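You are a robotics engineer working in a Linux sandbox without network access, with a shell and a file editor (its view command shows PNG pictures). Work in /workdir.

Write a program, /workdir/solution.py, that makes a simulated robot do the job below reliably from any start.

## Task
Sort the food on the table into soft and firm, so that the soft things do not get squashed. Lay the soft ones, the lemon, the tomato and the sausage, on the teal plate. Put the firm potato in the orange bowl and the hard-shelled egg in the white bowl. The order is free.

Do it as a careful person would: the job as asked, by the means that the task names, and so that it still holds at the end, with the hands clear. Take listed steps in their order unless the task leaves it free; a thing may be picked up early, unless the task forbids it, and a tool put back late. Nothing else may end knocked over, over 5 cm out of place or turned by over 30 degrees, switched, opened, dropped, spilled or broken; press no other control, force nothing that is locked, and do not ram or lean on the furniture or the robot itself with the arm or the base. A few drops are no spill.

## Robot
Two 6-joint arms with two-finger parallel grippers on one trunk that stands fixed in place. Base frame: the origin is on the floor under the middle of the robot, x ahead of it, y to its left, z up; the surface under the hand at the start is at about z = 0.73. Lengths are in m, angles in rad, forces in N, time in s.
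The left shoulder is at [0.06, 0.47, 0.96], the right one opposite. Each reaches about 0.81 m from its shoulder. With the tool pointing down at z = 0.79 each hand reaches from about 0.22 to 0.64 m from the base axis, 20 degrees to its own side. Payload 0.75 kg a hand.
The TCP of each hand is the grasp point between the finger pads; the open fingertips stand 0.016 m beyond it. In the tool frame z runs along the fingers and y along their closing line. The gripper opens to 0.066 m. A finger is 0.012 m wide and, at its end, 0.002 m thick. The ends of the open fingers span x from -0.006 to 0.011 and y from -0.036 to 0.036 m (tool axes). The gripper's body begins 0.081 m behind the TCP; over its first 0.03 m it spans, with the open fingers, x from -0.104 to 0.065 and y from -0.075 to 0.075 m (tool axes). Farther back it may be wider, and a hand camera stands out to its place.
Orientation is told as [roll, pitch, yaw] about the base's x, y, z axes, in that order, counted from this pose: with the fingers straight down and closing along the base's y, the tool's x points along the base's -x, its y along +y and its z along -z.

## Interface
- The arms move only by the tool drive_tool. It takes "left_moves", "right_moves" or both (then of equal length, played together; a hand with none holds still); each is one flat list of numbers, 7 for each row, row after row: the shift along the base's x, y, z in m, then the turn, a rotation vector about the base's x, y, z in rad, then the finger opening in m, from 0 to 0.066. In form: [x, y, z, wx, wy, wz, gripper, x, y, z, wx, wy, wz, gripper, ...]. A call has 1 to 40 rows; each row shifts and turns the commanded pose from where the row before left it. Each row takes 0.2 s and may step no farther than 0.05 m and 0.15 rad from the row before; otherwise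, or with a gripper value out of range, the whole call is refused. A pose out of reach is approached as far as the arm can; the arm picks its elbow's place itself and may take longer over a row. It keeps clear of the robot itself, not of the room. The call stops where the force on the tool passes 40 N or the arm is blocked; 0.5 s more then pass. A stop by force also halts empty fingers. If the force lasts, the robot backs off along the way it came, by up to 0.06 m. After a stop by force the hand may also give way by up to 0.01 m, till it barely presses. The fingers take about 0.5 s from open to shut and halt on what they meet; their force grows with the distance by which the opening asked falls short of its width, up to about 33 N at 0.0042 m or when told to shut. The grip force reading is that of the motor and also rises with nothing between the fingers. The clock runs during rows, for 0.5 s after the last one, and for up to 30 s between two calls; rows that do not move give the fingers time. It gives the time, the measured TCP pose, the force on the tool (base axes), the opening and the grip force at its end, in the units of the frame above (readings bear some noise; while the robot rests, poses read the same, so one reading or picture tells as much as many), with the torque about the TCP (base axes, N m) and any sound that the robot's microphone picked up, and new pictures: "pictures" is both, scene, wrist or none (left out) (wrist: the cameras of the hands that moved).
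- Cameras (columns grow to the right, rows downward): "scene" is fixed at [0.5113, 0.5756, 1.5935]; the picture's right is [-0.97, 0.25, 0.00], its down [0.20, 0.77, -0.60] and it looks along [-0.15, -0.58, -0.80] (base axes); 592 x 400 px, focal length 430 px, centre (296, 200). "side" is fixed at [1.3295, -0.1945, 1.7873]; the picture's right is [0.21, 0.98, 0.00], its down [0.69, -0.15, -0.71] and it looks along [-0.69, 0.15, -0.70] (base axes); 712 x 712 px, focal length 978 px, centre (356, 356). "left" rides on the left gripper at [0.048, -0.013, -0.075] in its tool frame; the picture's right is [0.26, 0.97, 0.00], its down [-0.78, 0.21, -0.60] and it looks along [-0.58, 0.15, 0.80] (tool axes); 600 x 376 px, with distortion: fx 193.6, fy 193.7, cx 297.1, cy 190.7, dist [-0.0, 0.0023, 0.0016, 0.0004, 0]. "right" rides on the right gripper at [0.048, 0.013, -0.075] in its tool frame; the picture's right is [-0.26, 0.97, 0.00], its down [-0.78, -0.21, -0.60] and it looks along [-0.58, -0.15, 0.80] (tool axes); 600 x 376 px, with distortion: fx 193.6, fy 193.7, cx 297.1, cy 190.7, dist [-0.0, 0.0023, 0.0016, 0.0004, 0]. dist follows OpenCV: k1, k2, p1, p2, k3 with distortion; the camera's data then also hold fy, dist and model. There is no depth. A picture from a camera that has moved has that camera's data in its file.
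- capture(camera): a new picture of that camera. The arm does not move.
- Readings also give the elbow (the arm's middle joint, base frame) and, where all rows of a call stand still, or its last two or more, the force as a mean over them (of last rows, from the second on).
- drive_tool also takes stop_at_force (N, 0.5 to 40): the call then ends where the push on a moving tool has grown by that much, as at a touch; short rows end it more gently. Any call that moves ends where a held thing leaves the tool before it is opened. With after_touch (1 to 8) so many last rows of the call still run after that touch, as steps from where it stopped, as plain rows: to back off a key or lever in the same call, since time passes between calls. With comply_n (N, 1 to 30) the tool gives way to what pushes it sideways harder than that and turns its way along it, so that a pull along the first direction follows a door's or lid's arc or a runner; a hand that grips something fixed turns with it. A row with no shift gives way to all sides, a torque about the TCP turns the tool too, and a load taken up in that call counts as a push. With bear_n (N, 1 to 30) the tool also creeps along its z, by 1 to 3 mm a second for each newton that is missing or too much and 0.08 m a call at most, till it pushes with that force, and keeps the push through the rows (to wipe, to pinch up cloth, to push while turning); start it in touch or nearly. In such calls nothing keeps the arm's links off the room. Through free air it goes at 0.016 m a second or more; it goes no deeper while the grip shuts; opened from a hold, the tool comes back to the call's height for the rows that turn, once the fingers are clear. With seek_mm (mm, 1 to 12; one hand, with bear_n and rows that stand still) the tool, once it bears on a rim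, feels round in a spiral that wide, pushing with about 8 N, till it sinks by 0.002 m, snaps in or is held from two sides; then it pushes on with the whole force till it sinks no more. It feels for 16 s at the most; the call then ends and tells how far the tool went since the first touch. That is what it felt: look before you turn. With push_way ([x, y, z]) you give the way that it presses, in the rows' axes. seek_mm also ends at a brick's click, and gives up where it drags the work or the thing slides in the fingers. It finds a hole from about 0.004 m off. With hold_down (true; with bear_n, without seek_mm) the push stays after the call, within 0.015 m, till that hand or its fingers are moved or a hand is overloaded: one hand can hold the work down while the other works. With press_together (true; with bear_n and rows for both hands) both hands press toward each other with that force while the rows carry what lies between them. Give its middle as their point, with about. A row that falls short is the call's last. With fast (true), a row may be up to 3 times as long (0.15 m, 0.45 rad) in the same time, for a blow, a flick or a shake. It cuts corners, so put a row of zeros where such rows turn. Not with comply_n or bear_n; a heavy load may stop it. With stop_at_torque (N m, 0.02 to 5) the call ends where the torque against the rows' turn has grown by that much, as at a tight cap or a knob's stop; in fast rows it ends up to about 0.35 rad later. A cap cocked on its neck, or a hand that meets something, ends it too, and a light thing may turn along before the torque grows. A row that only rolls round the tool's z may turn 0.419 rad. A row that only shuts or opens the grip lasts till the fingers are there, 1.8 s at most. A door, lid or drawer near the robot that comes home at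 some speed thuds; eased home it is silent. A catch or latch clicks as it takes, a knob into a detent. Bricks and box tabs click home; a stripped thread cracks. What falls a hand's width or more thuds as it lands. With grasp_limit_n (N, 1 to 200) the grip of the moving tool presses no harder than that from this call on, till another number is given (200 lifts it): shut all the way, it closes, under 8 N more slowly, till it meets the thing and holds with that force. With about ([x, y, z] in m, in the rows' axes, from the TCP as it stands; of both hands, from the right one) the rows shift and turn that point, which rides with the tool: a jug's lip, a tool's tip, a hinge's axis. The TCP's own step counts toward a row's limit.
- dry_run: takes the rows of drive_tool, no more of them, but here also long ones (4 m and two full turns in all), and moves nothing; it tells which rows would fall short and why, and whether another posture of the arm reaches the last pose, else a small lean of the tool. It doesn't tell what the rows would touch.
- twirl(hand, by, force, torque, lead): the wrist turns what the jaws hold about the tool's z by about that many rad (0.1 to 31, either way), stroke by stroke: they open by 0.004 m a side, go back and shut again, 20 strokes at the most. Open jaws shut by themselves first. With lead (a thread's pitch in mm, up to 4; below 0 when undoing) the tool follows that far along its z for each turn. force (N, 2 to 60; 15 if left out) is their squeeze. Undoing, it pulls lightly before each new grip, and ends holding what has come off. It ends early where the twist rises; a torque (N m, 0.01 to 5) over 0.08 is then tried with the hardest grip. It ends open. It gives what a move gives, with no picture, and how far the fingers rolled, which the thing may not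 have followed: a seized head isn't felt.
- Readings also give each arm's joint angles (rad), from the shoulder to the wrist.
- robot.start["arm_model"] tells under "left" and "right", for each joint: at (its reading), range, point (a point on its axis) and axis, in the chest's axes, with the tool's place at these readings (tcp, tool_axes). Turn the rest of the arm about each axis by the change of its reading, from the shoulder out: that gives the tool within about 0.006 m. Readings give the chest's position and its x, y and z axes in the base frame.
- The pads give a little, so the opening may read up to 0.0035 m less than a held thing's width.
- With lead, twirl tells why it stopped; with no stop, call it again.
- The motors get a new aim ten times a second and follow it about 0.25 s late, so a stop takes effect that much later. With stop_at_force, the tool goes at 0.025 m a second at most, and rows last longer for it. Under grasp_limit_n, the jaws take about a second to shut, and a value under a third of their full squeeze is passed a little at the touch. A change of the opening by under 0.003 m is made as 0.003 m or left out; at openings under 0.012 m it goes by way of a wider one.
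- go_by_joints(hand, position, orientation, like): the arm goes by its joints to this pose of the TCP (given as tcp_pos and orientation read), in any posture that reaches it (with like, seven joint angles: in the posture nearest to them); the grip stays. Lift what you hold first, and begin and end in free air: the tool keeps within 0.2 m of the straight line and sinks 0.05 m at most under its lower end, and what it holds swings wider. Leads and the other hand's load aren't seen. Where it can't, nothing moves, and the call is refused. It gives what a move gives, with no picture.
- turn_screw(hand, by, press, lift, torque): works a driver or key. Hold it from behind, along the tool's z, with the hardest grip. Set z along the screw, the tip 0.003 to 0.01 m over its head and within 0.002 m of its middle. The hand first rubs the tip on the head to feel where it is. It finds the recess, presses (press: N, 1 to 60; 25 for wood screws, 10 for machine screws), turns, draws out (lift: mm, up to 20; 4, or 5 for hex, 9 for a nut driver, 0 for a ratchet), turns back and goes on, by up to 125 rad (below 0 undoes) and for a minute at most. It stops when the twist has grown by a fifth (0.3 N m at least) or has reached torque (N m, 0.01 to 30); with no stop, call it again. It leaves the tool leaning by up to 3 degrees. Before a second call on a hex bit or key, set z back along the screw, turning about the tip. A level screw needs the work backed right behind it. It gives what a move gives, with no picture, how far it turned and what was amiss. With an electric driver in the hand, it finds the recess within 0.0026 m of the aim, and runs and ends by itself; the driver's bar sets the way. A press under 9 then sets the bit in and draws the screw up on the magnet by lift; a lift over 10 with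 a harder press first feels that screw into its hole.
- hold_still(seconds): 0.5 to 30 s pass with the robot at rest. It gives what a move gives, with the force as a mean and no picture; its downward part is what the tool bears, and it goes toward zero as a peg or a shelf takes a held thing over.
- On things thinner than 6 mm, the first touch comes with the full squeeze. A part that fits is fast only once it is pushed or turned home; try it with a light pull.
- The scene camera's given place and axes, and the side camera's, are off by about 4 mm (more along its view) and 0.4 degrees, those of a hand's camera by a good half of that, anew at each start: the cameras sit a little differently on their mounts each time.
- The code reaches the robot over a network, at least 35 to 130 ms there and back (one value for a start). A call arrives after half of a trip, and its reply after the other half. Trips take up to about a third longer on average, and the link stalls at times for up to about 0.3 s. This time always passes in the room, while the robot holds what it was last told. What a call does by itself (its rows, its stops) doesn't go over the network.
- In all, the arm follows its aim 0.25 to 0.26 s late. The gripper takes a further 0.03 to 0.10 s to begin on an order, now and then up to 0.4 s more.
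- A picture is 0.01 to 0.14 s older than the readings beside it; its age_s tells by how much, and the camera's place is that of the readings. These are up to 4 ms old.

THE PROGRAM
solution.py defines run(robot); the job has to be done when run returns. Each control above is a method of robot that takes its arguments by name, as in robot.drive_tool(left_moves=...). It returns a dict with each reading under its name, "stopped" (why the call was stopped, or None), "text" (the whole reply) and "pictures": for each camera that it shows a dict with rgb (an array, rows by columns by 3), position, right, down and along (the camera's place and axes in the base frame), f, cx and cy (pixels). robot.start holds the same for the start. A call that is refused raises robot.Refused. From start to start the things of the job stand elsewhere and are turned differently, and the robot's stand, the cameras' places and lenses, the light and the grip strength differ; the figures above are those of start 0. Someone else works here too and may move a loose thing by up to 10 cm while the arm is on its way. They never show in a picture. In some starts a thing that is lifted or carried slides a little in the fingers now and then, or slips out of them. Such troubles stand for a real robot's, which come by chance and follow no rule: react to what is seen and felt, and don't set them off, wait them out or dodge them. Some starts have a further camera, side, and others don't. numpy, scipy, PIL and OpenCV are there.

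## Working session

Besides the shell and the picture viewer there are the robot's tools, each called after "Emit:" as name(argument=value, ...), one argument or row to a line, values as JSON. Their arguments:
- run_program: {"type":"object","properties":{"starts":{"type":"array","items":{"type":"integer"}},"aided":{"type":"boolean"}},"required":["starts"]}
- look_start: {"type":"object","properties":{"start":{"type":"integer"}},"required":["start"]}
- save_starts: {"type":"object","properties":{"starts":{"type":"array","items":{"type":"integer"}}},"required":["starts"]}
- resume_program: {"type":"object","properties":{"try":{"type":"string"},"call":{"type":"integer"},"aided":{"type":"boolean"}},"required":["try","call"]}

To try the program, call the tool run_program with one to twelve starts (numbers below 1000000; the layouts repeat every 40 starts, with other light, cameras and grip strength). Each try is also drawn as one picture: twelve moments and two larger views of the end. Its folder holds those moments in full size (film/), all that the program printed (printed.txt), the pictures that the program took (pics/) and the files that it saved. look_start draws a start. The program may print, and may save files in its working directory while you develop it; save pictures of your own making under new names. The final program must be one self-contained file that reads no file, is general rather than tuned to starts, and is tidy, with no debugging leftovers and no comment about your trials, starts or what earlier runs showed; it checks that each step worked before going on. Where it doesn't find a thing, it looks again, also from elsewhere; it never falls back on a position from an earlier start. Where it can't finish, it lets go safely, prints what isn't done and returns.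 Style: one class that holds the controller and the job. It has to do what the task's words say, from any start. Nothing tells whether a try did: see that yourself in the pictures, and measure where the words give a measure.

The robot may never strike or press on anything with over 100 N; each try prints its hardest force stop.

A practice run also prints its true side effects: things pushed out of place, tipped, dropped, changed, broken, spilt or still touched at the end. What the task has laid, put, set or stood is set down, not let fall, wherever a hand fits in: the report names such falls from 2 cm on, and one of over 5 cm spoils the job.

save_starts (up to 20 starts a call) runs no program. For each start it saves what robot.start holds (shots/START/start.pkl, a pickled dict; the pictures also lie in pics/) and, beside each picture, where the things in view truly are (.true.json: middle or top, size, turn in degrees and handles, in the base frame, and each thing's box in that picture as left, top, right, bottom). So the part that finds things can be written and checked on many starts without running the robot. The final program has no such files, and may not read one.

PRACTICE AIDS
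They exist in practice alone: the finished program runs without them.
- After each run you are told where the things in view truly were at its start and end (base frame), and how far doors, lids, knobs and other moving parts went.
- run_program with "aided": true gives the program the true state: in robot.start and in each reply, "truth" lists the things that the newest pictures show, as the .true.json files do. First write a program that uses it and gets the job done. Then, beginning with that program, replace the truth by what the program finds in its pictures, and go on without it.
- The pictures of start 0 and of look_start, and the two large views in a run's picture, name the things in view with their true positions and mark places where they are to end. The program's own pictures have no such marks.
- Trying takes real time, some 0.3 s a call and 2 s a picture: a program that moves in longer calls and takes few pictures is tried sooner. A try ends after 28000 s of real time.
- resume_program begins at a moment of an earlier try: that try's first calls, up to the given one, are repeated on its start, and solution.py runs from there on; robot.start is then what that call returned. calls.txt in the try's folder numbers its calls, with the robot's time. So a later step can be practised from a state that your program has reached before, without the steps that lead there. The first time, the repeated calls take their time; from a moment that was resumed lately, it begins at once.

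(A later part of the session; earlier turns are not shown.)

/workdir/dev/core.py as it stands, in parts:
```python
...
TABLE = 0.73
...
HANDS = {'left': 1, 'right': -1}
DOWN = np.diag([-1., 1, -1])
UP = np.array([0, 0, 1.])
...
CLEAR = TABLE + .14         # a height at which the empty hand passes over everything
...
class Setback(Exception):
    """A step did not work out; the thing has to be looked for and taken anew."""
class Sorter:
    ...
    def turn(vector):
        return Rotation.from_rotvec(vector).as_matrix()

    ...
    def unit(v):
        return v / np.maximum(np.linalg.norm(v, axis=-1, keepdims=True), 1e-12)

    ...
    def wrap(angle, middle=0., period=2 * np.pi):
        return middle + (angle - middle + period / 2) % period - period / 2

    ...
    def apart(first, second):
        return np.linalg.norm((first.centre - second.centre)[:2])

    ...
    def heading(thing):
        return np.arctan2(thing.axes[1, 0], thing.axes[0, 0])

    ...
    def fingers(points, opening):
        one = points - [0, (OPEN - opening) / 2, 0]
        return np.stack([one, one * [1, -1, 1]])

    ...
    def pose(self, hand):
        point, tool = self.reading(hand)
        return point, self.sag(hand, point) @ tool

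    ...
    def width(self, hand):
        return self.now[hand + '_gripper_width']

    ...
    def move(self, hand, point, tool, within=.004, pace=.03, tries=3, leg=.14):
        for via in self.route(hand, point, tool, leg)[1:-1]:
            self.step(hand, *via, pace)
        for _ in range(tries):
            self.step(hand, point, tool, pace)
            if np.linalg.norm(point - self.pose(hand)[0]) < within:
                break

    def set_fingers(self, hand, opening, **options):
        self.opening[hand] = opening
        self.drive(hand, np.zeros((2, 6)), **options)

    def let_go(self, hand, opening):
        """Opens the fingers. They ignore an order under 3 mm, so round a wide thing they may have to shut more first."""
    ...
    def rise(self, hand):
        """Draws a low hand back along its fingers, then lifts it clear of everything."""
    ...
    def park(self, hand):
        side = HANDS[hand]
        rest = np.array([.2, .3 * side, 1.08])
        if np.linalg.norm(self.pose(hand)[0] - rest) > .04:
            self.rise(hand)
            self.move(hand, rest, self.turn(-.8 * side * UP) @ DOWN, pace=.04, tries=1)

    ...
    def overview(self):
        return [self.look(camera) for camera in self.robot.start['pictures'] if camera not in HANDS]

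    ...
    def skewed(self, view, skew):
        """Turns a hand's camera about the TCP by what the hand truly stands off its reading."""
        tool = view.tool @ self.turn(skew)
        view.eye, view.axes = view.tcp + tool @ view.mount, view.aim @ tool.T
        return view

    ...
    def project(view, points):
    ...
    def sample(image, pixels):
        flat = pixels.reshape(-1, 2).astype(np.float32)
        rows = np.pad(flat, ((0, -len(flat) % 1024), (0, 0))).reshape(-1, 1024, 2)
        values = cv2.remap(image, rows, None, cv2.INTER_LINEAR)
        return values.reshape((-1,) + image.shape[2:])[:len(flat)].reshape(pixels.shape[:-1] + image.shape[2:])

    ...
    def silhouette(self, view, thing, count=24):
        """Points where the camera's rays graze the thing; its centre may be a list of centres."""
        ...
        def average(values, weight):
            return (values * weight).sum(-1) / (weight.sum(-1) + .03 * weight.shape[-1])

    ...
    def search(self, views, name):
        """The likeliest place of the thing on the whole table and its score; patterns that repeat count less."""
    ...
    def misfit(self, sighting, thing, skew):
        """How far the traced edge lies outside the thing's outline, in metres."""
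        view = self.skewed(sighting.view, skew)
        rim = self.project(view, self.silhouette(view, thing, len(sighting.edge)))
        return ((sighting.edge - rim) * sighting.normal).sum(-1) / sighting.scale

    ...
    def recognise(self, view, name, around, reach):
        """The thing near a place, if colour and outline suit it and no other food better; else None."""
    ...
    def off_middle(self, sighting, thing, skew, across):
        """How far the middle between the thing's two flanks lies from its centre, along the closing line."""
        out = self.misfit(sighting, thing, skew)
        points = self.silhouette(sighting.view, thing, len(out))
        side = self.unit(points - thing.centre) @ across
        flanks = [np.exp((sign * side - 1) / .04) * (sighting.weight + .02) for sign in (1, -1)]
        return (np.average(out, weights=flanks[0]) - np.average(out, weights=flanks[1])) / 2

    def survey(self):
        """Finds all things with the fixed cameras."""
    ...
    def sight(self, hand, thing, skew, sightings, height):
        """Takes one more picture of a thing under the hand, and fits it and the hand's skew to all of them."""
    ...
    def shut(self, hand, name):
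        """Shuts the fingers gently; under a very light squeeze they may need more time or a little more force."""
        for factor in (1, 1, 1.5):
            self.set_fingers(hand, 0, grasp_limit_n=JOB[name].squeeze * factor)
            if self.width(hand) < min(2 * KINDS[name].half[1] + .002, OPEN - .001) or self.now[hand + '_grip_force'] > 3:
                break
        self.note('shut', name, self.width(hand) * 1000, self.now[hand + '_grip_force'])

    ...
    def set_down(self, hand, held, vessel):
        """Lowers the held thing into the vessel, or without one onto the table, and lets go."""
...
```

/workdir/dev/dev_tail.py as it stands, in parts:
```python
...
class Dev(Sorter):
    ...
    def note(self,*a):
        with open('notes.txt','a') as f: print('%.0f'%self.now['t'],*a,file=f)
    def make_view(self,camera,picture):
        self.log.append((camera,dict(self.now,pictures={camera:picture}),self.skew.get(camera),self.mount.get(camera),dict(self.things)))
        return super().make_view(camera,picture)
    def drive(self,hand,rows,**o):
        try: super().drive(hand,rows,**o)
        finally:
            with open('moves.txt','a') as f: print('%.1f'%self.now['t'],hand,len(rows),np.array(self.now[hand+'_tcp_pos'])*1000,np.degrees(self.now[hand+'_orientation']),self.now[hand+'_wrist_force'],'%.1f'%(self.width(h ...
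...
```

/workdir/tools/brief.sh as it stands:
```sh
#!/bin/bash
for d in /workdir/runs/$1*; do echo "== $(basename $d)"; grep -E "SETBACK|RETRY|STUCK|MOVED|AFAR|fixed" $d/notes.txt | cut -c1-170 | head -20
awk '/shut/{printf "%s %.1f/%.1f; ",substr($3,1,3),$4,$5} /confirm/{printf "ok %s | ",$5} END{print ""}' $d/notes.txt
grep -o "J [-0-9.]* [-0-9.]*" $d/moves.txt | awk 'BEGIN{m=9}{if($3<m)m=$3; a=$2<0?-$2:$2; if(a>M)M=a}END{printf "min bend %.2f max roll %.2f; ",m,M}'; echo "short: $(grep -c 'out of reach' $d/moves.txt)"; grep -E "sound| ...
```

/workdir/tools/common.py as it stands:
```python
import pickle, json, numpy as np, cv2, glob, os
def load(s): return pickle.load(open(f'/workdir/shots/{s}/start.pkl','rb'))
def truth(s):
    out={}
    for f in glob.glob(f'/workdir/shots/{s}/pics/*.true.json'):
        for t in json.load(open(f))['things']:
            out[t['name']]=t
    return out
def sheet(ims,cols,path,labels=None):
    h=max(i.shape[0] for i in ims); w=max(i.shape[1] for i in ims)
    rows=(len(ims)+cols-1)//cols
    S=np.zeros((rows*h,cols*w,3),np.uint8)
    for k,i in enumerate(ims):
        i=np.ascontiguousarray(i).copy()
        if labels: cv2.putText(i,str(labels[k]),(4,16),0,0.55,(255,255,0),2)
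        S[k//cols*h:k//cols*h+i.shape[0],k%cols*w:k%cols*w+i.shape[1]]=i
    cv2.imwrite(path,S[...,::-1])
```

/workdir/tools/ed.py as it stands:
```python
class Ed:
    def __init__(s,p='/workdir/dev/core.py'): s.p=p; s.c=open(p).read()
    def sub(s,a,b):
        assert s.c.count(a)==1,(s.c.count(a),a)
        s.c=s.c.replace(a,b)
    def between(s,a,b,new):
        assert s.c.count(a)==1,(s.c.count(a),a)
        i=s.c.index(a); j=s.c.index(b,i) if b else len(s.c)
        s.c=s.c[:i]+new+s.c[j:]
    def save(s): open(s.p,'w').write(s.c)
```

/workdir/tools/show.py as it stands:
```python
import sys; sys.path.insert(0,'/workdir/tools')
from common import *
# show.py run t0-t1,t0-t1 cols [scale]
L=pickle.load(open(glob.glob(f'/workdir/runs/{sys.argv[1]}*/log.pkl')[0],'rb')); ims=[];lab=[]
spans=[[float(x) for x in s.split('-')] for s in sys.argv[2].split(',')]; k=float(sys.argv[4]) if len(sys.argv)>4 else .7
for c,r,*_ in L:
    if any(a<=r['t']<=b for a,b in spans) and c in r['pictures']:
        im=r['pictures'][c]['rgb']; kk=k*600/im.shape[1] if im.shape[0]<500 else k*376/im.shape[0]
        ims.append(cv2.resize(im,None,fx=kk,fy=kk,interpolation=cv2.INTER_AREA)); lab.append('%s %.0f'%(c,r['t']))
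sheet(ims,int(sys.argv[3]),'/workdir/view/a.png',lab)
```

Emit:
run_program(
  starts=[5,8,9,12,13,17],
)

```text
start 5: the program ran to its end; ended at 366 s after 274 calls; force stops 0; side effects: none; picture: runs/023_start5/film.png
truly, at the start (base frame, m): lemon middle [0.301, 0.025, 0.758]; teal melamine plate middle [0.608, 0.081, 0.74], turned 0.0 degrees; tomato middle [0.429, -0.023, 0.756]; sausage middle [0.339, 0.152, 0.742]; potato middle [0.402, -0.192, 0.756], turned -15.0 degrees; orange melamine bowl middle [0.625, -0.115, 0.758], turned 4.0 degrees; egg middle [0.325, -0.233, 0.749], turned -91.0 degrees; white melamine bowl middle [0.582, -0.279, 0.758], turned 81.0 degrees; cream checker middle [0.478, -0.41, 0.746], turned -168.0 degrees; cream checker middle [0.438, -0.45, 0.746], turned -118.0 degrees; cream checker middle [0.518, -0.45, 0.746], turned -171.0 degrees; cream checker middle [0.438, -0.53, 0.746], turned -119.0 degrees
truly, at the end (base frame, m): lemon middle [0.668, 0.099, 0.762]; teal melamine plate middle [0.608, 0.081, 0.74], turned 0.0 degrees; tomato middle [0.612, 0.032, 0.76]; sausage middle [0.566, 0.11, 0.746]; potato middle [0.63, -0.115, 0.76], turned 23.0 degrees; orange melamine bowl middle [0.627, -0.118, 0.758], turned 4.0 degrees; egg middle [0.582, -0.279, 0.753], turned -86.0 degrees; white melamine bowl middle [0.582, -0.279, 0.758], turned 81.0 degrees; cream checker middle [0.438, -0.45, 0.746], turned -118.0 degrees

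start 8: the program ran to its end; ended at 375 s after 272 calls; force stops 0; side effects: none; picture: runs/023_start8/film.png
truly, at the start (base frame, m): lemon middle [0.373, 0.124, 0.758]; teal melamine plate middle [0.662, 0.228, 0.74], turned -4.0 degrees; tomato middle [0.324, -0.039, 0.756]; sausage middle [0.329, 0.286, 0.742]; potato middle [0.448, -0.014, 0.756], turned -41.0 degrees; orange melamine bowl middle [0.589, -0.013, 0.758], turned -2.0 degrees; egg middle [0.354, -0.246, 0.75], turned 127.0 degrees; white melamine bowl middle [0.658, -0.188, 0.758], turned 2.0 degrees; cream checker middle [0.507, -0.31, 0.746], turned -168.0 degrees; cream checker middle [0.467, -0.35, 0.746], turned -118.0 degrees; cream checker middle [0.547, -0.35, 0.746], turned -171.0 degrees; cream checker middle [0.467, -0.43, 0.746], turned -119.0 degrees
truly, at the end (base frame, m): lemon middle [0.705, 0.262, 0.762]; teal melamine plate middle [0.662, 0.228, 0.74], turned -4.0 degrees; tomato middle [0.673, 0.181, 0.76]; sausage middle [0.608, 0.245, 0.746]; potato middle [0.595, -0.019, 0.76], turned -30.0 degrees; orange melamine bowl middle [0.592, -0.015, 0.758], turned -2.0 degrees; egg middle [0.662, -0.187, 0.754], turned 119.0 degrees; white melamine bowl middle [0.652, -0.192, 0.758], turned 5.0 degrees; cream checker middle [0.467, -0.35, 0.746], turned -118.0 degrees

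start 9: the program ran to its end; ended at 382 s after 276 calls; force stops 0; side effects: none; picture: runs/023_start9/film.png
truly, at the start (base frame, m): lemon middle [0.322, 0.088, 0.758]; teal melamine plate middle [0.696, 0.202, 0.74], turned 88.0 degrees; tomato middle [0.455, 0.139, 0.756]; sausage middle [0.322, 0.297, 0.742]; potato middle [0.369, -0.118, 0.756], turned 176.0 degrees; orange melamine bowl middle [0.553, -0.01, 0.758], turned 162.0 degrees; egg middle [0.478, -0.186, 0.749], turned -174.0 degrees; white melamine bowl middle [0.679, -0.188, 0.758], turned -84.0 degrees; cream checker middle [0.503, -0.31, 0.746], turned -168.0 degrees; cream checker middle [0.463, -0.35, 0.746], turned -118.0 degrees; cream checker middle [0.543, -0.35, 0.746], turned -171.0 degrees; cream checker middle [0.463, -0.43, 0.746], turned -119.0 degrees; cream checker middle [0.503, -0.47, 0.746], turned -177.0 degrees; red checker middle [0.663, -0.39, 0.746], turned -108.0 degrees; red checker middle [0.623, -0.43, 0.746], turned -106.0 degrees; cream checker middle [0.463, -0.51, 0.746], turned -100.0 degrees
truly, at the end (base frame, m): lemon middle [0.735, 0.247, 0.762]; teal melamine plate middle [0.696, 0.202, 0.74], turned 88.0 degrees; tomato middle [0.699, 0.138, 0.761]; sausage middle [0.643, 0.228, 0.746]; potato middle [0.562, -0.01, 0.76], turned -134.0 degrees; orange melamine bowl middle [0.555, -0.009, 0.758], turned 162.0 degrees; egg middle [0.687, -0.183, 0.753], turned 129.0 degrees; white melamine bowl middle [0.675, -0.189, 0.758], turned -85.0 degrees; cream checker middle [0.463, -0.35, 0.746], turned -118.0 degrees

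start 12: the program ran to its end; ended at 384 s after 270 calls; force stops 0; side effects: none; picture: runs/023_start12/film.png
truly, at the start (base frame, m): lemon middle [0.355, 0.213, 0.758]; teal melamine plate middle [0.694, 0.212, 0.74], turned -83.0 degrees; tomato middle [0.325, 0.095, 0.756]; sausage middle [0.507, 0.252, 0.742]; potato middle [0.347, -0.052, 0.756], turned -79.0 degrees; orange melamine bowl middle [0.599, -0.032, 0.758], turned 93.0 degrees; egg middle [0.401, -0.181, 0.749], turned 121.0 degrees; white melamine bowl middle [0.645, -0.189, 0.758], turned 93.0 degrees; cream checker middle [0.517, -0.31, 0.746], turned -168.0 degrees; cream checker middle [0.477, -0.35, 0.746], turned -118.0 degrees; cream checker middle [0.557, -0.35, 0.746], turned -171.0 degrees; cream checker middle [0.477, -0.43, 0.746], turned -119.0 degrees
truly, at the end (base frame, m): lemon middle [0.748, 0.247, 0.763]; teal melamine plate middle [0.693, 0.212, 0.74], turned -83.0 degrees; tomato middle [0.705, 0.151, 0.761]; sausage middle [0.642, 0.237, 0.746]; potato middle [0.579, -0.046, 0.76], turned -139.0 degrees; orange melamine bowl middle [0.586, -0.045, 0.758], turned 93.0 degrees; egg middle [0.646, -0.19, 0.753], turned 120.0 degrees; white melamine bowl middle [0.639, -0.193, 0.758], turned 93.0 degrees; cream checker middle [0.477, -0.35, 0.746], turned -118.0 degrees

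start 13: the program ran to its end; ended at 379 s after 272 calls; force stops 0; side effects: none; picture: runs/023_start13/film.png
truly, at the start (base frame, m): lemon middle [0.297, 0.164, 0.758]; teal melamine plate middle [0.56, 0.221, 0.74], turned 87.0 degrees; tomato middle [0.297, 0.048, 0.756]; sausage middle [0.335, 0.318, 0.742]; potato middle [0.426, -0.07, 0.756], turned 152.0 degrees; orange melamine bowl middle [0.569, 0.02, 0.758], turned 87.0 degrees; egg middle [0.303, -0.263, 0.749], turned 44.0 degrees; white melamine bowl middle [0.563, -0.13, 0.758], turned 180.0 degrees; cream checker middle [0.473, -0.26, 0.746], turned -168.0 degrees; cream checker middle [0.433, -0.3, 0.746], turned -118.0 degrees; cream checker middle [0.513, -0.3, 0.746], turned -171.0 degrees; cream checker middle [0.433, -0.38, 0.746], turned -119.0 degrees; cream checker middle [0.473, -0.42, 0.746], turned -177.0 degrees; red checker middle [0.633, -0.34, 0.746], turned -108.0 degrees; red checker middle [0.593, -0.38, 0.746], turned -106.0 degrees; red checker middle [0.673, -0.3, 0.746], turned -135.0 degrees
truly, at the end (base frame, m): lemon middle [0.595, 0.255, 0.762]; teal melamine plate middle [0.56, 0.221, 0.74], turned 87.0 degrees; tomato middle [0.552, 0.175, 0.76]; sausage middle [0.517, 0.245, 0.746]; potato middle [0.575, 0.024, 0.763], turned -141.0 degrees; orange melamine bowl middle [0.568, 0.016, 0.758], turned 87.0 degrees; egg middle [0.563, -0.129, 0.753], turned 109.0 degrees; white melamine bowl middle [0.563, -0.13, 0.758], turned 180.0 degrees; cream checker middle [0.433, -0.3, 0.746], turned -118.0 degrees; cream checker middle [0.433, -0.38, 0.746], turned -119.0 degrees; cream checker middle [0.433, -0.46, 0.746], turned -100.0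 degrees; cream checker middle [0.473, -0.26, 0.746], turned -168.0 degrees

start 17: the program ran to its end; ended at 433 s after 297 calls; force stops 2, the hardest at 40 N; side effects: none; picture: runs/023_start17/film.png
truly, at the start (base frame, m): lemon middle [0.488, 0.08, 0.758]; teal melamine plate middle [0.677, 0.171, 0.74], turned 76.0 degrees; tomato middle [0.344, 0.003, 0.756]; sausage middle [0.467, 0.229, 0.742]; potato middle [0.321, -0.135, 0.756], turned 143.0 degrees; orange melamine bowl middle [0.63, -0.07, 0.758], turned 180.0 degrees; egg middle [0.32, -0.346, 0.749], turned 26.0 degrees; white melamine bowl middle [0.545, -0.226, 0.758], turned 179.0 degrees
truly, at the end (base frame, m): lemon middle [0.721, 0.206, 0.762]; teal melamine plate middle [0.677, 0.171, 0.74], turned 76.0 degrees; tomato middle [0.678, 0.114, 0.76]; sausage middle [0.625, 0.193, 0.746]; potato middle [0.642, -0.069, 0.76], turned 42.0 degrees; orange melamine bowl middle [0.635, -0.068, 0.758], turned -179.0 degrees; egg middle [0.545, -0.227, 0.753], turned 99.0 degrees; white melamine bowl middle [0.545, -0.226, 0.758], turned 179.0 degrees
Trying again with the potato: stopped in row 2 (right hand): the force on the tool passed its limit at 40 N (the readings are from after the stop); the commanded pose is now the measured one
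Trying again with the potato: stopped in row 2 (right hand): the force on the tool passed its limit at 40 N (the readings are from after the stop); the commanded pose is now the measured one
```

```bash
cd /workdir; tools/brief.sh 023; grep -E "release|visit| at " runs/023_start12/notes.txt runs/023_start17/notes.txt runs/023_start8/notes.txt| cut -c10-150; grep -B6 -A6 "passed its limit" runs/023_start17/moves.txt | cut -c1-130
```

```text
== 023_start12
286 VESSEL MOVED plate [ -7.7 -15.4   0. ]
365 fixed plate score 0.33 [-0.2 -4.8  0.2]
egg 41.6/9.1; ok 0.77 | pot 65.6/15.8; ok 0.59 | sau 17.8/2.3; ok 0.44 | tom 62.0/4.9; ok 0.56 | lem 54.8/5.3; ok 0.42 | 
min bend 0.37 max roll 0.15; short: 0
== 023_start13
egg 42.4/6.5; ok 0.76 | pot 63.2/15.6; ok 0.68 | sau 17.6/1.5; ok 0.42 | tom 61.6/7.3; ok 0.51 | lem 55.6/4.8; ok 0.62 | 
min bend 0.30 max roll 0.25; short: 0
== 023_start17
142 RETRY stopped in row 2 (right hand): the force on the tool passed its limit at 40 N (the readings are from after the stop); the commanded pose is now the measured one
146 RETRY stopped in row 2 (right hand): the force on the tool passed its limit at 40 N (the readings are from after the stop); the commanded pose is now the measured one
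229 VESSEL MOVED plate [ 11.5 -49.2   0.5]
245 VESSEL MOVED plate [-7.8 51.1 -0. ]
egg 42.8/4.9; ok 0.81 | pot 63.4/15.4; ok 0.51 | sau 19.7/1.0; ok 0.67 | tom 62.8/5.0; ok 0.56 | lem 55.4/5.0; ok 0.67 | 
min bend 0.45 max roll 0.12; short: 0
== 023_start5
egg 42.6/5.1; ok 0.87 | pot 64.0/15.9; ok 0.46 | sau 17.9/2.1; ok 0.33 | tom 61.1/4.8; ok 0.62 | lem 55.0/4.0; ok 0.65 | 
min bend 0.34 max roll 0.29; short: 0
== 023_start8
egg 41.0/8.4; ok 0.85 | pot 63.2/17.3; ok 0.54 | sau 18.1/1.6; ok 0.55 | tom 62.1/4.1; ok 0.63 | lem 55.4/3.9; ok 0.61 | 
min bend 0.43 max roll 0.17; short: 0
== 023_start9
63 STUCK 0.0566 5
281 VESSEL MOVED plate [-15.4 -16.3   1. ]
egg 41.6/7.1; ok 0.76 | pot 64.2/17.5; ok 0.59 | sau 19.6/1.0; ok 0.67 | tom 61.4/3.6; ok 0.62 | lem 56.0/3.2; ok 0.77 | 
min bend 0.48 max roll 0.16; short: 0
start12/notes.txt:27 visit white bowl [ 645.9 -188.3  787. ] skew [-1.1  2.9 -0.4]
start12/notes.txt:60 release egg [ 646.  -188.3  765. ] tilt 24 lift 4.9 room 52.6
start12/notes.txt:69 at [-0.5 -0.4  0.8] 41.0 [-21.1, -10.5, 6.1]
start12/notes.txt:98 visit orange bowl [603.8 -30.1 787.6] skew [-1.7  2.4 -0.7]
start12/notes.txt:133 release potato [598.5 -34.4 782.3] tilt 39 lift 14.3 room 21.5
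start12/notes.txt:140 at [2.  0.4 0.1] 65.60000000000001 [-18.3, -14.8, 8.1]
start12/notes.txt:172 visit plate [696.4 216.9 748.8] skew [ 0.1 -0.3  0. ]
start12/notes.txt:210 release sausage [640.  239.6 762.6] tilt 17 lift 10.0 room 100.0
start12/notes.txt:215 at [-0.2  0.6 -0. ] 17.6 [-1.6, 2.0, 4.6]
start12/notes.txt:247 visit plate [695.8 217.3 749. ] skew [ 0.1 -0.4  0. ]
start12/notes.txt:288 release tomato [677.6 163.1 780. ] tilt 40 lift 6.3 room 32.4
start12/notes.txt:294 at [0.2 0.1 1.3] 61.800000000000004 [-19.8, 8.5, 4.5]
start12/notes.txt:324 visit plate [695.1 216.8 748.8] skew [-0.2 -0.2 -0. ]
start12/notes.txt:365 release lemon [727.1 249.5 770.7] tilt 40 lift 8.1 room 21.2
start12/notes.txt:370 at [-0.6 -0.1 -2.4] 54.800000000000004 [-15.0, 6.2, 5.9]
start17/notes.txt:24 visit white bowl [ 545.5 -233.   786.4] skew [-1.1 -3.2  0. ]
start17/notes.txt:62 release egg [ 546.5 -232.5  765.6] tilt 0 lift 4.4 room 35.3
start17/notes.txt:70 at [ 2.1 -0.7  0.7] 42.8 [-5.4, -2.2, 4.8]
start17/notes.txt:99 visit orange bowl [636.3 -77.2 785. ] skew [-1.4 -4.7 -0.1]
start17/notes.txt:142 RETRY stopped in row 2 (right hand): the force on the tool passed its limit at 40 N (the readings are from after the st
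start17/notes.txt:146 RETRY stopped in row 2 (right hand): the force on the tool passed its limit at 40 N (the readings are from after the st
start17/notes.txt:149 release potato [634.6 -77.7 784.6] tilt 44 lift 19.0 room 15.8
start17/notes.txt:156 at [-0.5 -0.8  0.1] 63.2 [-25.3, -18.3, 3.5]
start17/notes.txt:189 visit plate [676.2 168.8 748.4] skew [-1.1 -1.6 -0.3]
start17/notes.txt:250 release sausage [624.2 195.4 763.2] tilt 18 lift 9.8 room 53.8
start17/notes.txt:256 at [ 1.3 -0.6  2.1] 19.5 [-21.4, 9.6, 2.8]
start17/notes.txt:287 visit plate [676.3 168.7 748.7] skew [-1.1 -1.6 -0.3]
start17/notes.txt:329 release tomato [654.9 130.6 782.6] tilt 38 lift 6.7 room 26.7
start17/notes.txt:334 at [-0.3  0.6  0.2] 62.8 [-23.6, 14.3, 4.8]
start17/notes.txt:364 visit plate [676.1 169.  748.5] skew [-1.  -1.5 -0.3]
start17/notes.txt:411 release lemon [707.7 203.3 772.9] tilt 40 lift 6.5 room 13.6
start17/notes.txt:419 at [ 0.5 -0.1  0.1] 55.4 [-11.1, 4.5, 4.2]
start8/notes.txt:26 visit white bowl [ 657.7 -188.4  786.5] skew [-0.7  1.4 -0.3]
start8/notes.txt:66 release egg [ 653.8 -190.2  763.6] tilt 28 lift 6.0 room 50.6
start8/notes.txt:73 at [-0.1  0.4  1.3] 41.0 [-22.9, -12.6, 5.5]
start8/notes.txt:106 visit orange bowl [586.6 -16.9 784. ] skew [-3.  -3.3 -1.6]
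start8/notes.txt:136 release potato [582.9 -13.6 777.8] tilt 45 lift 14.0 room 45.2
start8/notes.txt:142 at [-1.8  0.   0.4] 63.2 [-20.8, 21.1, 4.5]
start8/notes.txt:171 visit plate [662.  224.  748.3] skew [-2.9 -3.6 -1.6]
start8/notes.txt:210 release sausage [606.1 246.7 760.7] tilt 8 lift 5.2 room 79.0
start8/notes.txt:216 at [-1.4  1.3  1. ] 17.8 [-24.8, 10.5, 3.1]
start8/notes.txt:245 visit plate [662.6 225.6 748.6] skew [-2.4 -3.5 -1.5]
start8/notes.txt:286 release tomato [653.5 186.  786.4] tilt 30 lift 5.8 room 35.0
start8/notes.txt:290 at [0.7 0.5 2.5] 61.800000000000004 [-11.0, 5.5, 4.2]
start8/notes.txt:318 visit plate [662.5 224.9 748.3] skew [-2.5 -3.7 -1.5]
start8/notes.txt:356 release lemon [691.6 256.4 769.4] tilt 30 lift 5.8 room 14.2
start8/notes.txt:362 at [0.4 0.7 1.2] 55.4 [-22.9, 7.5, 3.0]
131.2 right 5 [ 384.1 -135.1  845.7] [ -3.3  -0.9 112.8] [-10.9, -11.7, 0.2] 63.2 15.3 J -0.01 0.98  []
132.9 right 5 [ 449.2 -119.6  841. ] [-9.5 -5.7 93.4] [-13.1, -12.3, 0.8] 63.2 15.3 J -0.04 0.91  []
134.6 right 5 [ 510.3 -104.6  843.4] [-11.  -14.2  74. ] [-16.5, -13.3, 1.3] 63.2 15.1 J -0.03 0.87  []
136.2 right 5 [571.6 -90.5 840.7] [ -8.  -24.2  54.6] [-19.4, -14.2, 0.2] 63.2 15.5 J -0.01 0.82  []
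137.9 right 5 [634.6 -77.7 839.4] [  1.5 -32.3  32.9] [-30.2, -19.9, -0.2] 63.2 15.5 J 0.02 0.86  []
138.9 right 2 [635.1 -77.9 839.9] [  2.  -32.4  32.6] [17.7, 13.4, -0.9] 63.2 15.6 J 0.03 0.86  []
140.3 right 2 [631.7 -81.2 828.9] [  1.5 -31.8  33.4] [14.5, 9.1, 1.9] 63.2 15.1 J 0.03 0.84 stopped in row 2 (right hand): the fo
141.8 right 4 [631.6 -81.3 828.4] [  1.5 -31.7  33.4] [11.1, 6.4, 1.2] 63.2 14.9 J 0.03 0.84  []
143.2 right 4 [631.7 -81.4 840. ] [  1.5 -30.5  33.5] [-5.1, -2.7, -10.0] 63.2 15.6 J 0.03 0.92  []
144.5 right 2 [633.  -82.  851.1] [  1.4 -31.9  33.1] [-6.1, -5.3, 0.6] 63.2 15.3 J 0.02 0.88 stopped in row 2 (right hand): the f
146.0 right 4 [632.9 -82.1 850.8] [  1.4 -31.9  33.1] [-6.8, -4.1, 0.3] 63.2 15.2 J 0.02 0.88  []
147.2 right 3 [630.4 -80.5 830.2] [  1.7 -36.8  33.4] [30.0, 18.5, -8.6] 63.2 15.3 J 0.04 0.64  []
148.5 right 3 [634.4 -77.6 849.1] [  1.9 -39.1  32.9] [27.5, 17.9, -6.7] 63.2 15.0 J 0.04 0.62  []
149.3 right 1 [634.4 -77.6 849.3] [  1.9 -39.1  32.9] [27.8, 18.3, -7.3] 63.2 14.7 J 0.04 0.62  []
151.2 right 4 [634.  -76.7 852.4] [ -9.1 -38.2  52.1] [-10.8, -5.9, -1.7] 63.2 14.9 J 0.07 0.64  []
153.4 right 8 [632.4 -80.4 802. ] [-10.1 -38.1  52.7] [-1.6, -1.7, 4.2] 63.2 15.1 J 0.07 0.52  []
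```

```bash
cd /workdir; awk '$1>=100 && $1<=156' runs/023_start12/notes.txt | cut -c1-130 | grep -v survey; awk '$1>=114 && $1<=152' runs/023_start12/moves.txt | cut -c1-110;  awk '$1>=66 && $1<=76' runs/023_start12/moves.txt | cut -c1-110; python3 tools/show.py 023_start12 59-61,74-77,110-135,145-149 4 .6
```

```text
103   sees potato score 0.58 agree 0.84 moved [ 3.6  0.9 -0. ]
103   sees tomato score 0.50 agree 0.97 moved [ 4.6 -8.8  0. ]
103 take potato right tilt 0 room 63.2 back 8.0
106   sight potato score 0.60 agree 0.84 skew [-0.  -0.4 -0. ] size 0.995 [ -0.8   1.  133.3]
108   sight potato score 0.52 agree 0.84 skew [-0.7 -0.8  0. ] size 0.995 [-4.3  1.2 86.4]
113   sight potato score 0.44 agree 0.84 skew [-1.  -0.6 -0. ] size 0.994 [ 0.1  2.5 53.8]
116   sight potato score 0.39 agree 0.84 skew [-1.1 -0.6 -0. ] size 0.993 [-1.6  0.4 35.1]
119 down potato [-1.5 -1.3  0.9] [-10.7, -16.0, 15.7]
120 shut potato 65.60000000000001 15.8
121 seat potato [-0.2 -0.   8.2] [-2.1  2.   9.9] agree 0.82
121 carry potato bottom 77
133 seat potato [-0.2 -0.   8.2] [-2.8  1.5 11.5] agree 0.85
133   sees orange bowl score 0.55 agree 0.59 moved [-0.  -4.3 -0.4]
133 release potato [598.5 -34.4 782.3] tilt 39 lift 14.3 room 21.5
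133 carry potato bottom 77
140 at [2.  0.4 0.1] 65.60000000000001 [-18.3, -14.8, 8.1]
147 confirm potato score 0.59 [-19.9 -15.6 -11.9]
114.1 right 3 [342.7 -51.4 792.6] [-0.7 -2.4 90. ] [1.8, 2.2, 5.5] 66.0 0.2 J 0.02 0.98  []
115.1 right 2 [344.1 -51.5 791.8] [-1.  -2.  89.6] [-9.8, -14.6, 2.9] 66.0 0.1 J 0.01 0.99  []
115.9 right 1 [344.3 -51.2 791.9] [-1.  -2.  89.6] [-10.1, -14.5, 1.8] 66.0 0.1 J 0.01 0.99  []
117.9 right 6 [342.9 -52.5 768. ] [-0.7 -2.2 90.2] [-0.5, -0.8, 11.5] 66.0 1.1 J 0.01 0.93  []
119.0 right 2 [343.2 -51.7 765.7] [-0.8 -2.4 89.9] [-10.7, -16.0, 15.7] 66.0 0.8 J 0.01 0.92  []
120.2 right 2 [343.5 -50.4 765. ] [-1.3 -2.4 90.1] [-6.9, -10.7, 13.5] 65.6 15.8 J 0.01 0.92  []
121.0 right 1 [343.5 -50.3 765. ] [-1.3 -2.4 90.1] [-6.5, -10.0, 14.9] 65.6 15.5 J 0.01 0.92  []
123.8 right 10 [343.  -51.3 837.3] [-0.8 -1.5 89.7] [1.7, 0.9, -10.2] 65.6 15.6 J 0.00 1.11  []
125.0 right 3 [341.9 -51.7 848.6] [-0.8 -2.2 90.2] [12.0, 19.7, -6.0] 65.6 15.8 J 0.01 1.11  []
126.6 right 5 [408.1 -47.2 851.3] [ -6.8 -10.4  77.8] [-9.2, -12.2, 1.6] 65.6 15.0 J -0.03 0.96  []
128.2 right 5 [471.  -42.4 846.6] [ -8.2 -20.1  65.6] [-14.0, -13.6, 1.7] 65.6 15.5 J -0.04 0.80  []
130.0 right 5 [535.3 -37.4 845.8] [ -5.9 -31.3  52.6] [-15.3, -13.9, 2.0] 65.6 16.7 J -0.02 0.65  []
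131.8 right 5 [599.8 -33.1 845.5] [  2.4 -41.2  37.5] [-20.1, -15.4, 2.5] 65.6 16.2 J 0.06 0.54  []
132.6 right 1 [601.  -32.2 845.6] [  2.4 -41.4  37.5] [-21.0, -15.4, 1.5] 65.6 15.5 J 0.06 0.54  []
133.9 right 2 [597.7 -34.7 838.1] [  2.2 -40.3  37.9] [20.5, 16.8, -5.4] 65.6 16.4 J 0.06 0.54  []
134.9 right 2 [597.  -35.7 843.3] [  2.4 -40.7  37.9] [24.4, 20.7, -8.0] 65.6 15.9 J 0.07 0.54  []
135.9 right 2 [599.4 -34.1 851. ] [  2.3 -41.8  38.6] [2.9, 2.2, -10.3] 65.6 16.3 J 0.09 0.53  []
138.3 right 9 [596.9 -36.4 802.6] [  2.8 -42.4  37.4] [2.4, 2.0, 4.8] 65.6 16.0 J 0.10 0.40  []
140.3 right 7 [596.5 -34.8 782.2] [  1.6 -41.3  39. ] [-18.3, -14.8, 8.1] 65.6 16.1 J 0.09 0.41  []
141.3 right 2 [596.9 -34.4 781.9] [  1.8 -41.3  38.9] [-19.6, -14.5, 4.9] 66.0 0.3 J 0.09 0.41  []
143.3 right 7 [576.1 -51.2 802. ] [  1.4 -40.2  39.1] [20.0, 16.1, -8.3] 66.0 0.0 J 0.09 0.37  []
145.1 right 6 [580.7 -46.8 875.5] [  2.3 -41.9  38.5] [-0.2, 0.8, -9.8] 66.0 0.0 J 0.09 0.49  []
146.2 right 2 [580.9 -46.7 876.6] [  2.3 -41.9  38.5] [1.2, 1.3, -9.1] 66.0 0.1 J 0.09 0.49  []
147.0 right 1 [581.1 -46.9 877. ] [  2.3 -42.   38.5] [2.4, 2.3, -8.5] 66.0 0.0 J 0.09 0.49  []
148.6 right 5 [ 488.8 -107.   941. ] [  1.  -33.2  41. ] [14.6, 11.8, -3.7] 66.0 0.1 J 0.05 0.63  []
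150.3 right 5 [ 389.5 -174.9  986.3] [  0.7 -22.1  42.8] [11.9, 8.2, -2.2] 66.0 0.1 J 0.03 0.90  []
67.5 right 6 [ 643.1 -189.4  765.1] [  1.4 -26.7  25.8] [-21.4, -9.2, 7.4] 41.0 7.1 J 0.05 0.67  []
68.6 right 2 [ 646.5 -187.9  764.2] [  1.5 -27.   25.3] [-21.1, -10.5, 6.1] 41.0 6.8 J 0.04 0.68  []
69.8 right 2 [ 646.9 -187.3  763.5] [  1.3 -26.9  25.4] [-22.3, -11.4, 6.2] 58.0 0.2 J 0.04 0.68  []
71.8 right 7 [ 631.3 -195.   790.8] [  1.4 -26.1  25.4] [22.5, 10.4, -8.6] 58.0 0.0 J 0.04 0.68  []
73.8 right 7 [ 635.7 -193.2  871.2] [  1.3 -27.3  25.1] [4.4, 1.1, -8.3] 58.0 0.0 J 0.03 0.83  []
75.0 right 2 [ 635.1 -193.5  873. ] [  1.3 -27.1  25.1] [2.0, 0.4, -8.4] 66.0 0.0 J 0.03 0.84  []
75.8 right 1 [ 635.3 -193.5  873.6] [  1.3 -27.2  25.1] [0.7, 1.4, -8.4] 66.0 0.1 J 0.03 0.84  []
```

View /workdir/view/a.png

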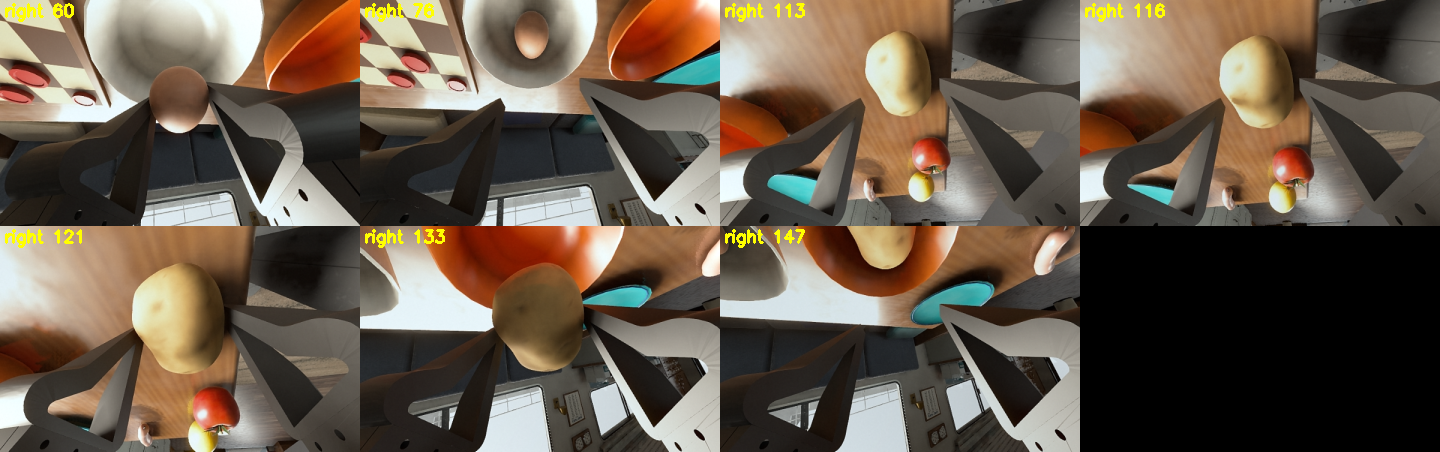

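```bash
cd /workdir; cat > tools/potato.py <<'E'
import sys; sys.path.insert(0,'/workdir/tools')
from mkset import *
np.set_printoptions(precision=1,suppress=True,linewidth=200)
ims=[];lab=[]
for d in sorted(glob.glob('/workdir/runs/02[13]_*')+glob.glob('/workdir/runs/017_*')):
    s=int(d.split('start')[1]); L=pickle.load(open(d+'/log.pkl','rb')); N=open(d+'/notes.txt').read().split('\n')
    i=[k for k,l in enumerate(N) if 'shut potato' in l][-1]; shut=N[i].split(); ts=[float(l.split()[0]) for l in N[:i] if 'sight potato' in l]
    t0=[float(l.split()[0]) for l in N[:i] if 'take potato' in l][-1]; t=[x for x in ts if x>t0][0]
    k=min((k for k in range(len(L)) if L[k][0] in HANDS),key=lambda k:abs(L[k][1]['t']-t)); c,r,sk,mo,th=L[k]
    X=Sorter(Record(start=load(s))); X.now=r; X.skew[c]=sk; X.mount[c]=mo; v=X.make_view(c,r['pictures'][c]); T=L[k+1][4]['potato']
    yaw=np.radians(truth(s)['potato']['yaw']); 
    g=np.stack(np.meshgrid(np.arange(-60,60,.4),np.arange(-45,45,.4),0),-1)[:,:,0]*.001
    P=T.centre+g@X.turn(yaw*UP).T
    im=X.sample(r['pictures'][c]['rgb'],X.project(v,P)).copy()
    for y in(-33,33): cv2.line(im,(0,int((y+45)/.4)),(300,int((y+45)/.4)),(0,255,0),1)
    kk=min((k for k in range(len(L)) if L[k][0] in HANDS),key=lambda k:abs(L[k][1]['t']-float(shut[0])-1)); X.now=L[kk][1]; X.skew[c]=L[kk][2]; p,R=X.pose(c); T2=L[kk][4]['potato']
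    for sg in(1,-1):
        q=(p+R@[.002,sg*.033,.008]-T2.centre)@X.turn(yaw*UP); cv2.circle(im,(int((q[0]*1e3+60)/.4),int((q[1]*1e3+45)/.4)),4,(255,0,0),-1)
    ims.append(im); lab.append(f"{s} w{float(shut[3]):.1f} dy{np.degrees(X.wrap(X.heading(T2)-yaw,0,np.pi)):.0f}")
sheet(ims,5,'/workdir/view/a.png',lab)
E
python3 tools/potato.py; python3 -c "
import sys; sys.path.insert(0,'tools')
from common import *
for s in range(4): print(truth(s)['potato'])"
```

```text
{'name': 'potato', 'centre': [0.348, -0.199, 0.756], 'size': [0.091, 0.066, 0.053], 'yaw': 14.0, 'tilt': 0, 'foot_top_z': [0.73, 0.783], 'box': [74, 33, 137, 102]}
{'name': 'potato', 'centre': [0.333, -0.067, 0.756], 'size': [0.091, 0.066, 0.053], 'yaw': -78.0, 'tilt': 0, 'foot_top_z': [0.73, 0.783], 'box': [36, -3, 127, 23]}
{'name': 'potato', 'centre': [0.356, -0.002, 0.756], 'size': [0.091, 0.066, 0.053], 'yaw': -30.0, 'tilt': 0, 'foot_top_z': [0.73, 0.783], 'box': [-16, -5, 24, 5]}
{'name': 'potato', 'centre': [0.415, 0.115, 0.756], 'size': [0.091, 0.066, 0.053], 'yaw': 161.0, 'tilt': 0, 'foot_top_z': [0.73, 0.783], 'box': [10, -1, 89, 82]}
```

View /workdir/view/a.png

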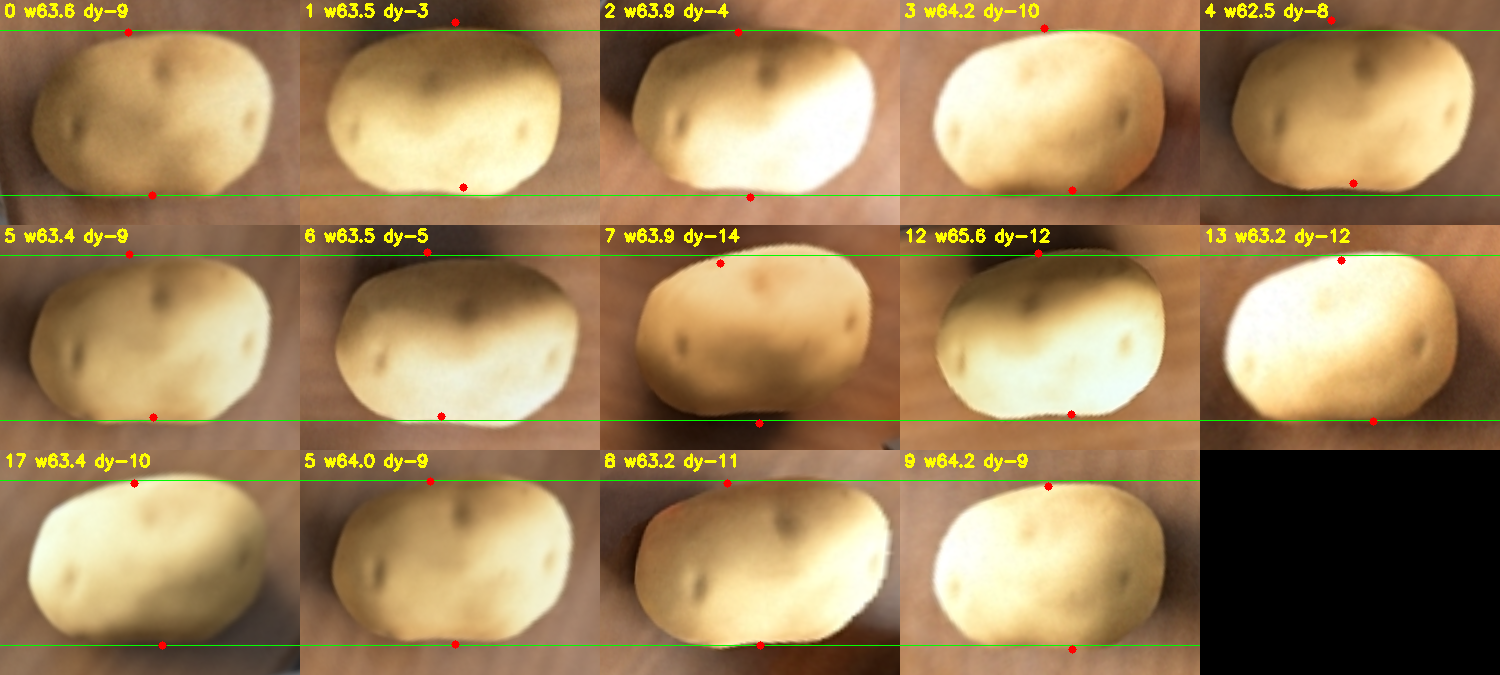

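```bash
cd /workdir; cat > /tmp/e2.py <<'E'
import sys; sys.path.insert(0,'/workdir/tools')
from ed import Ed
e=Ed()
e.between("    def off_middle(self","    def survey(self",'''    def bulges(self, sighting, thing, skew, tool, aside):
        """How far the thing's two flanks stand out from its expected shape, that far aside from its middle."""
        out = self.misfit(sighting, thing, skew)
        x, y, _ = ((self.silhouette(sighting.view, thing, len(out)) - thing.centre) @ tool).T
        near = np.exp(-((x - aside) / .009) ** 2) * (sighting.weight + .02)
        return np.array([np.average(out, weights=near * (side * y > 0) + 1e-9) for side in (1, -1)])

''')
e.sub("""        tool, goal, planned = plan.tool, thing.centre, self.heading(thing)
""","""        tool, goal, planned, aside = plan.tool, thing.centre, self.heading(thing), 0
""")
e.sub("""            goal = thing.centre + tool[:, 1] * self.off_middle(sightings[-1], thing, skew, tool[:, 1])
""","""            if stage < 2 and name == 'potato':      # too thick at its middle to come free of the open fingers
                aside = min((-.01, .01), key=lambda x: sum(self.bulges(s, thing, skew, tool, x).sum() for s in sightings))
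            goal = thing.centre + tool @ (aside, self.bulges(sightings[-1], thing, skew, tool, aside) @ (.5, -.5), 0)
""")
e.between("    def rise(self","    def park(self",'''    def rise(self, hand):
        """Draws the fingers up from round whatever lies between them, then lifts the hand clear of everything."""
        point, tool = self.pose(hand)
        if point[2] < CLEAR - .02:
            point = point + .04 * self.unit(UP - tool[:, 1] * tool[2, 1])
            self.move(hand, point, tool, pace=.008, tries=1)
        if point[2] < CLEAR - .005:
            self.move(hand, np.r_[point[:2], CLEAR], tool, within=.01, pace=.015)

''')
e.between("    def let_go(self","    def rise(self",'''    def let_go(self, hand, opening):
        """Opens the fingers. They ignore an order under 3 mm, so round a wide thing they may have to shut more first."""
        free = min(opening - .001, self.width(hand) + .005)
        self.set_fingers(hand, opening)
        for force in (5, 6, 7, 10, 20, 30):
            if self.width(hand) < free:
                self.drive(hand, np.zeros((4, 6)))
            if self.width(hand) >= free:
                return
            self.note('STUCK', self.width(hand), force)
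            self.set_fingers(hand, 0, grasp_limit_n=force)
            self.set_fingers(hand, opening)

''')
e.between("        known = self.things[vessel]\n        seen, margin","    def set_down(self",'''        known = self.things[vessel]
        seen = self.recognise(view, vessel, known.centre, .01)
        if seen is not None and self.apart(seen, known) < .012:
            return True
        afar, score = self.search(self.overview(), vessel)
        self.note('fixed', vessel, 'score %.2f' % score, (afar.centre - known.centre) * 1000)
        if score > .2 and self.apart(afar, known) < .022:
            return True
        if score > .2:
            seen = self.recognise(view, vessel, afar.centre, .01) or afar
        else:
            seen = self.recognise(view, vessel, known.centre, .13)
        if seen is None:
            raise Setback(f'the {vessel} is not seen')
        self.note('VESSEL MOVED', vessel, (seen.centre - known.centre) * 1000)
        self.things[vessel] = seen
        return self.apart(seen, known) < .012

''')
e.save()
E
python3 /tmp/e2.py; cat > tools/potato.py <<'E'
import sys; sys.path.insert(0,'/workdir/tools')
from mkset import *
np.set_printoptions(precision=1,suppress=True,linewidth=200)
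Sorter.note=lambda *a:None
ims=[];lab=[]
for d in sorted(glob.glob('/workdir/runs/02[13]_*')+glob.glob('/workdir/runs/017_*')):
    s=int(d.split('start')[1]); L=pickle.load(open(d+'/log.pkl','rb')); N=open(d+'/notes.txt').read().split('\n')
    i=[k for k,l in enumerate(N) if 'shut potato' in l][-1]; shut=N[i].split(); ts=[float(l.split()[0]) for l in N[:i] if 'sight potato' in l]
    t0=[float(l.split()[0]) for l in N[:i] if 'take potato' in l][-1]; t=[x for x in ts if x>t0][0]
    k=min((k for k in range(len(L)) if L[k][0] in HANDS),key=lambda k:abs(L[k][1]['t']-t))
    X=Sorter(Record(start=load(s))); X.things=dict(L[k][4]); T=X.things['potato']; skew=np.zeros(3); S=[]; out=[]
    for j in (k,k+1):
        c,r,sk,mo,th=L[j]; X.now=r; X.skew[c]=sk; X.mount[c]=mo
        X.look=lambda h:X.make_view(c,r['pictures'][c]); T,skew=X.sight(c,T,skew,S,TABLE+.027)
        if j==k: im0=r['pictures'][c]['rgb']
    tool=T.axes@DOWN
    B=[[X.bulges(q,T,skew,tool,x).sum()*1e3 for x in(-.01,0,.01)] for q in S]; print(s,np.array(B).ravel())
    aside=min((-.01,.01),key=lambda x:sum(X.bulges(q,T,skew,tool,x).sum() for q in S))
    yaw=np.radians(truth(s)['potato']['yaw']); 
    g=np.stack(np.meshgrid(np.arange(-60,60,.4),np.arange(-45,45,.4),0),-1)[:,:,0]*.001
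    im=X.sample(im0,X.project(X.skewed(S[0].view,skew),T.centre+g@X.turn(yaw*UP).T)).copy()
    for sg in(1,-1):
        q=(tool@[aside,sg*.033+X.bulges(S[-1],T,skew,tool,aside)@(.5,-.5),0])@X.turn(yaw*UP); cv2.circle(im,(int((q[0]*1e3+60)/.4),int((q[1]*1e3+45)/.4)),3,(255,0,0),-1)
    ims.append(im); lab.append(f"{s}")
sheet(ims,5,'/workdir/view/a.png',lab)
E
python3 tools/potato.py
```

```text
0 [-0.1 -2.9 -3.3 -0.2 -3.2 -4.2]
1 [-1.1 -1.2  0.9 -1.4 -1.4  1.1]
2 [-2.8 -2.9 -0.9 -3.5 -3.4 -1. ]
3 [ 1.4 -1.1 -1.5  1.1 -2.  -2.3]
4 [-3.4 -2.9 -0.6 -3.9 -3.4 -0.9]
5 [-3.7 -3.1 -0.3 -4.3 -3.8 -0.9]
6 [-2.7 -2.5 -0.4 -3.  -2.7 -0.8]
7 [-0.5 -2.4 -2.8 -1.2 -3.3 -3.5]
12 [-1.6 -0.9  1.6 -1.7 -1.2  1.5]
13 [ 1.  -1.2 -2.1  0.7 -1.8 -2.5]
17 [-0.9 -3.1 -3.4 -0.9 -3.5 -4.2]
5 [-3.7 -3.2 -0.6 -4.2 -3.5 -0.9]
8 [-3.8 -3.7 -1.2 -4.2 -4.  -1.7]
9 [-1.8 -1.3  1.  -2.2 -1.8  1.2]
```

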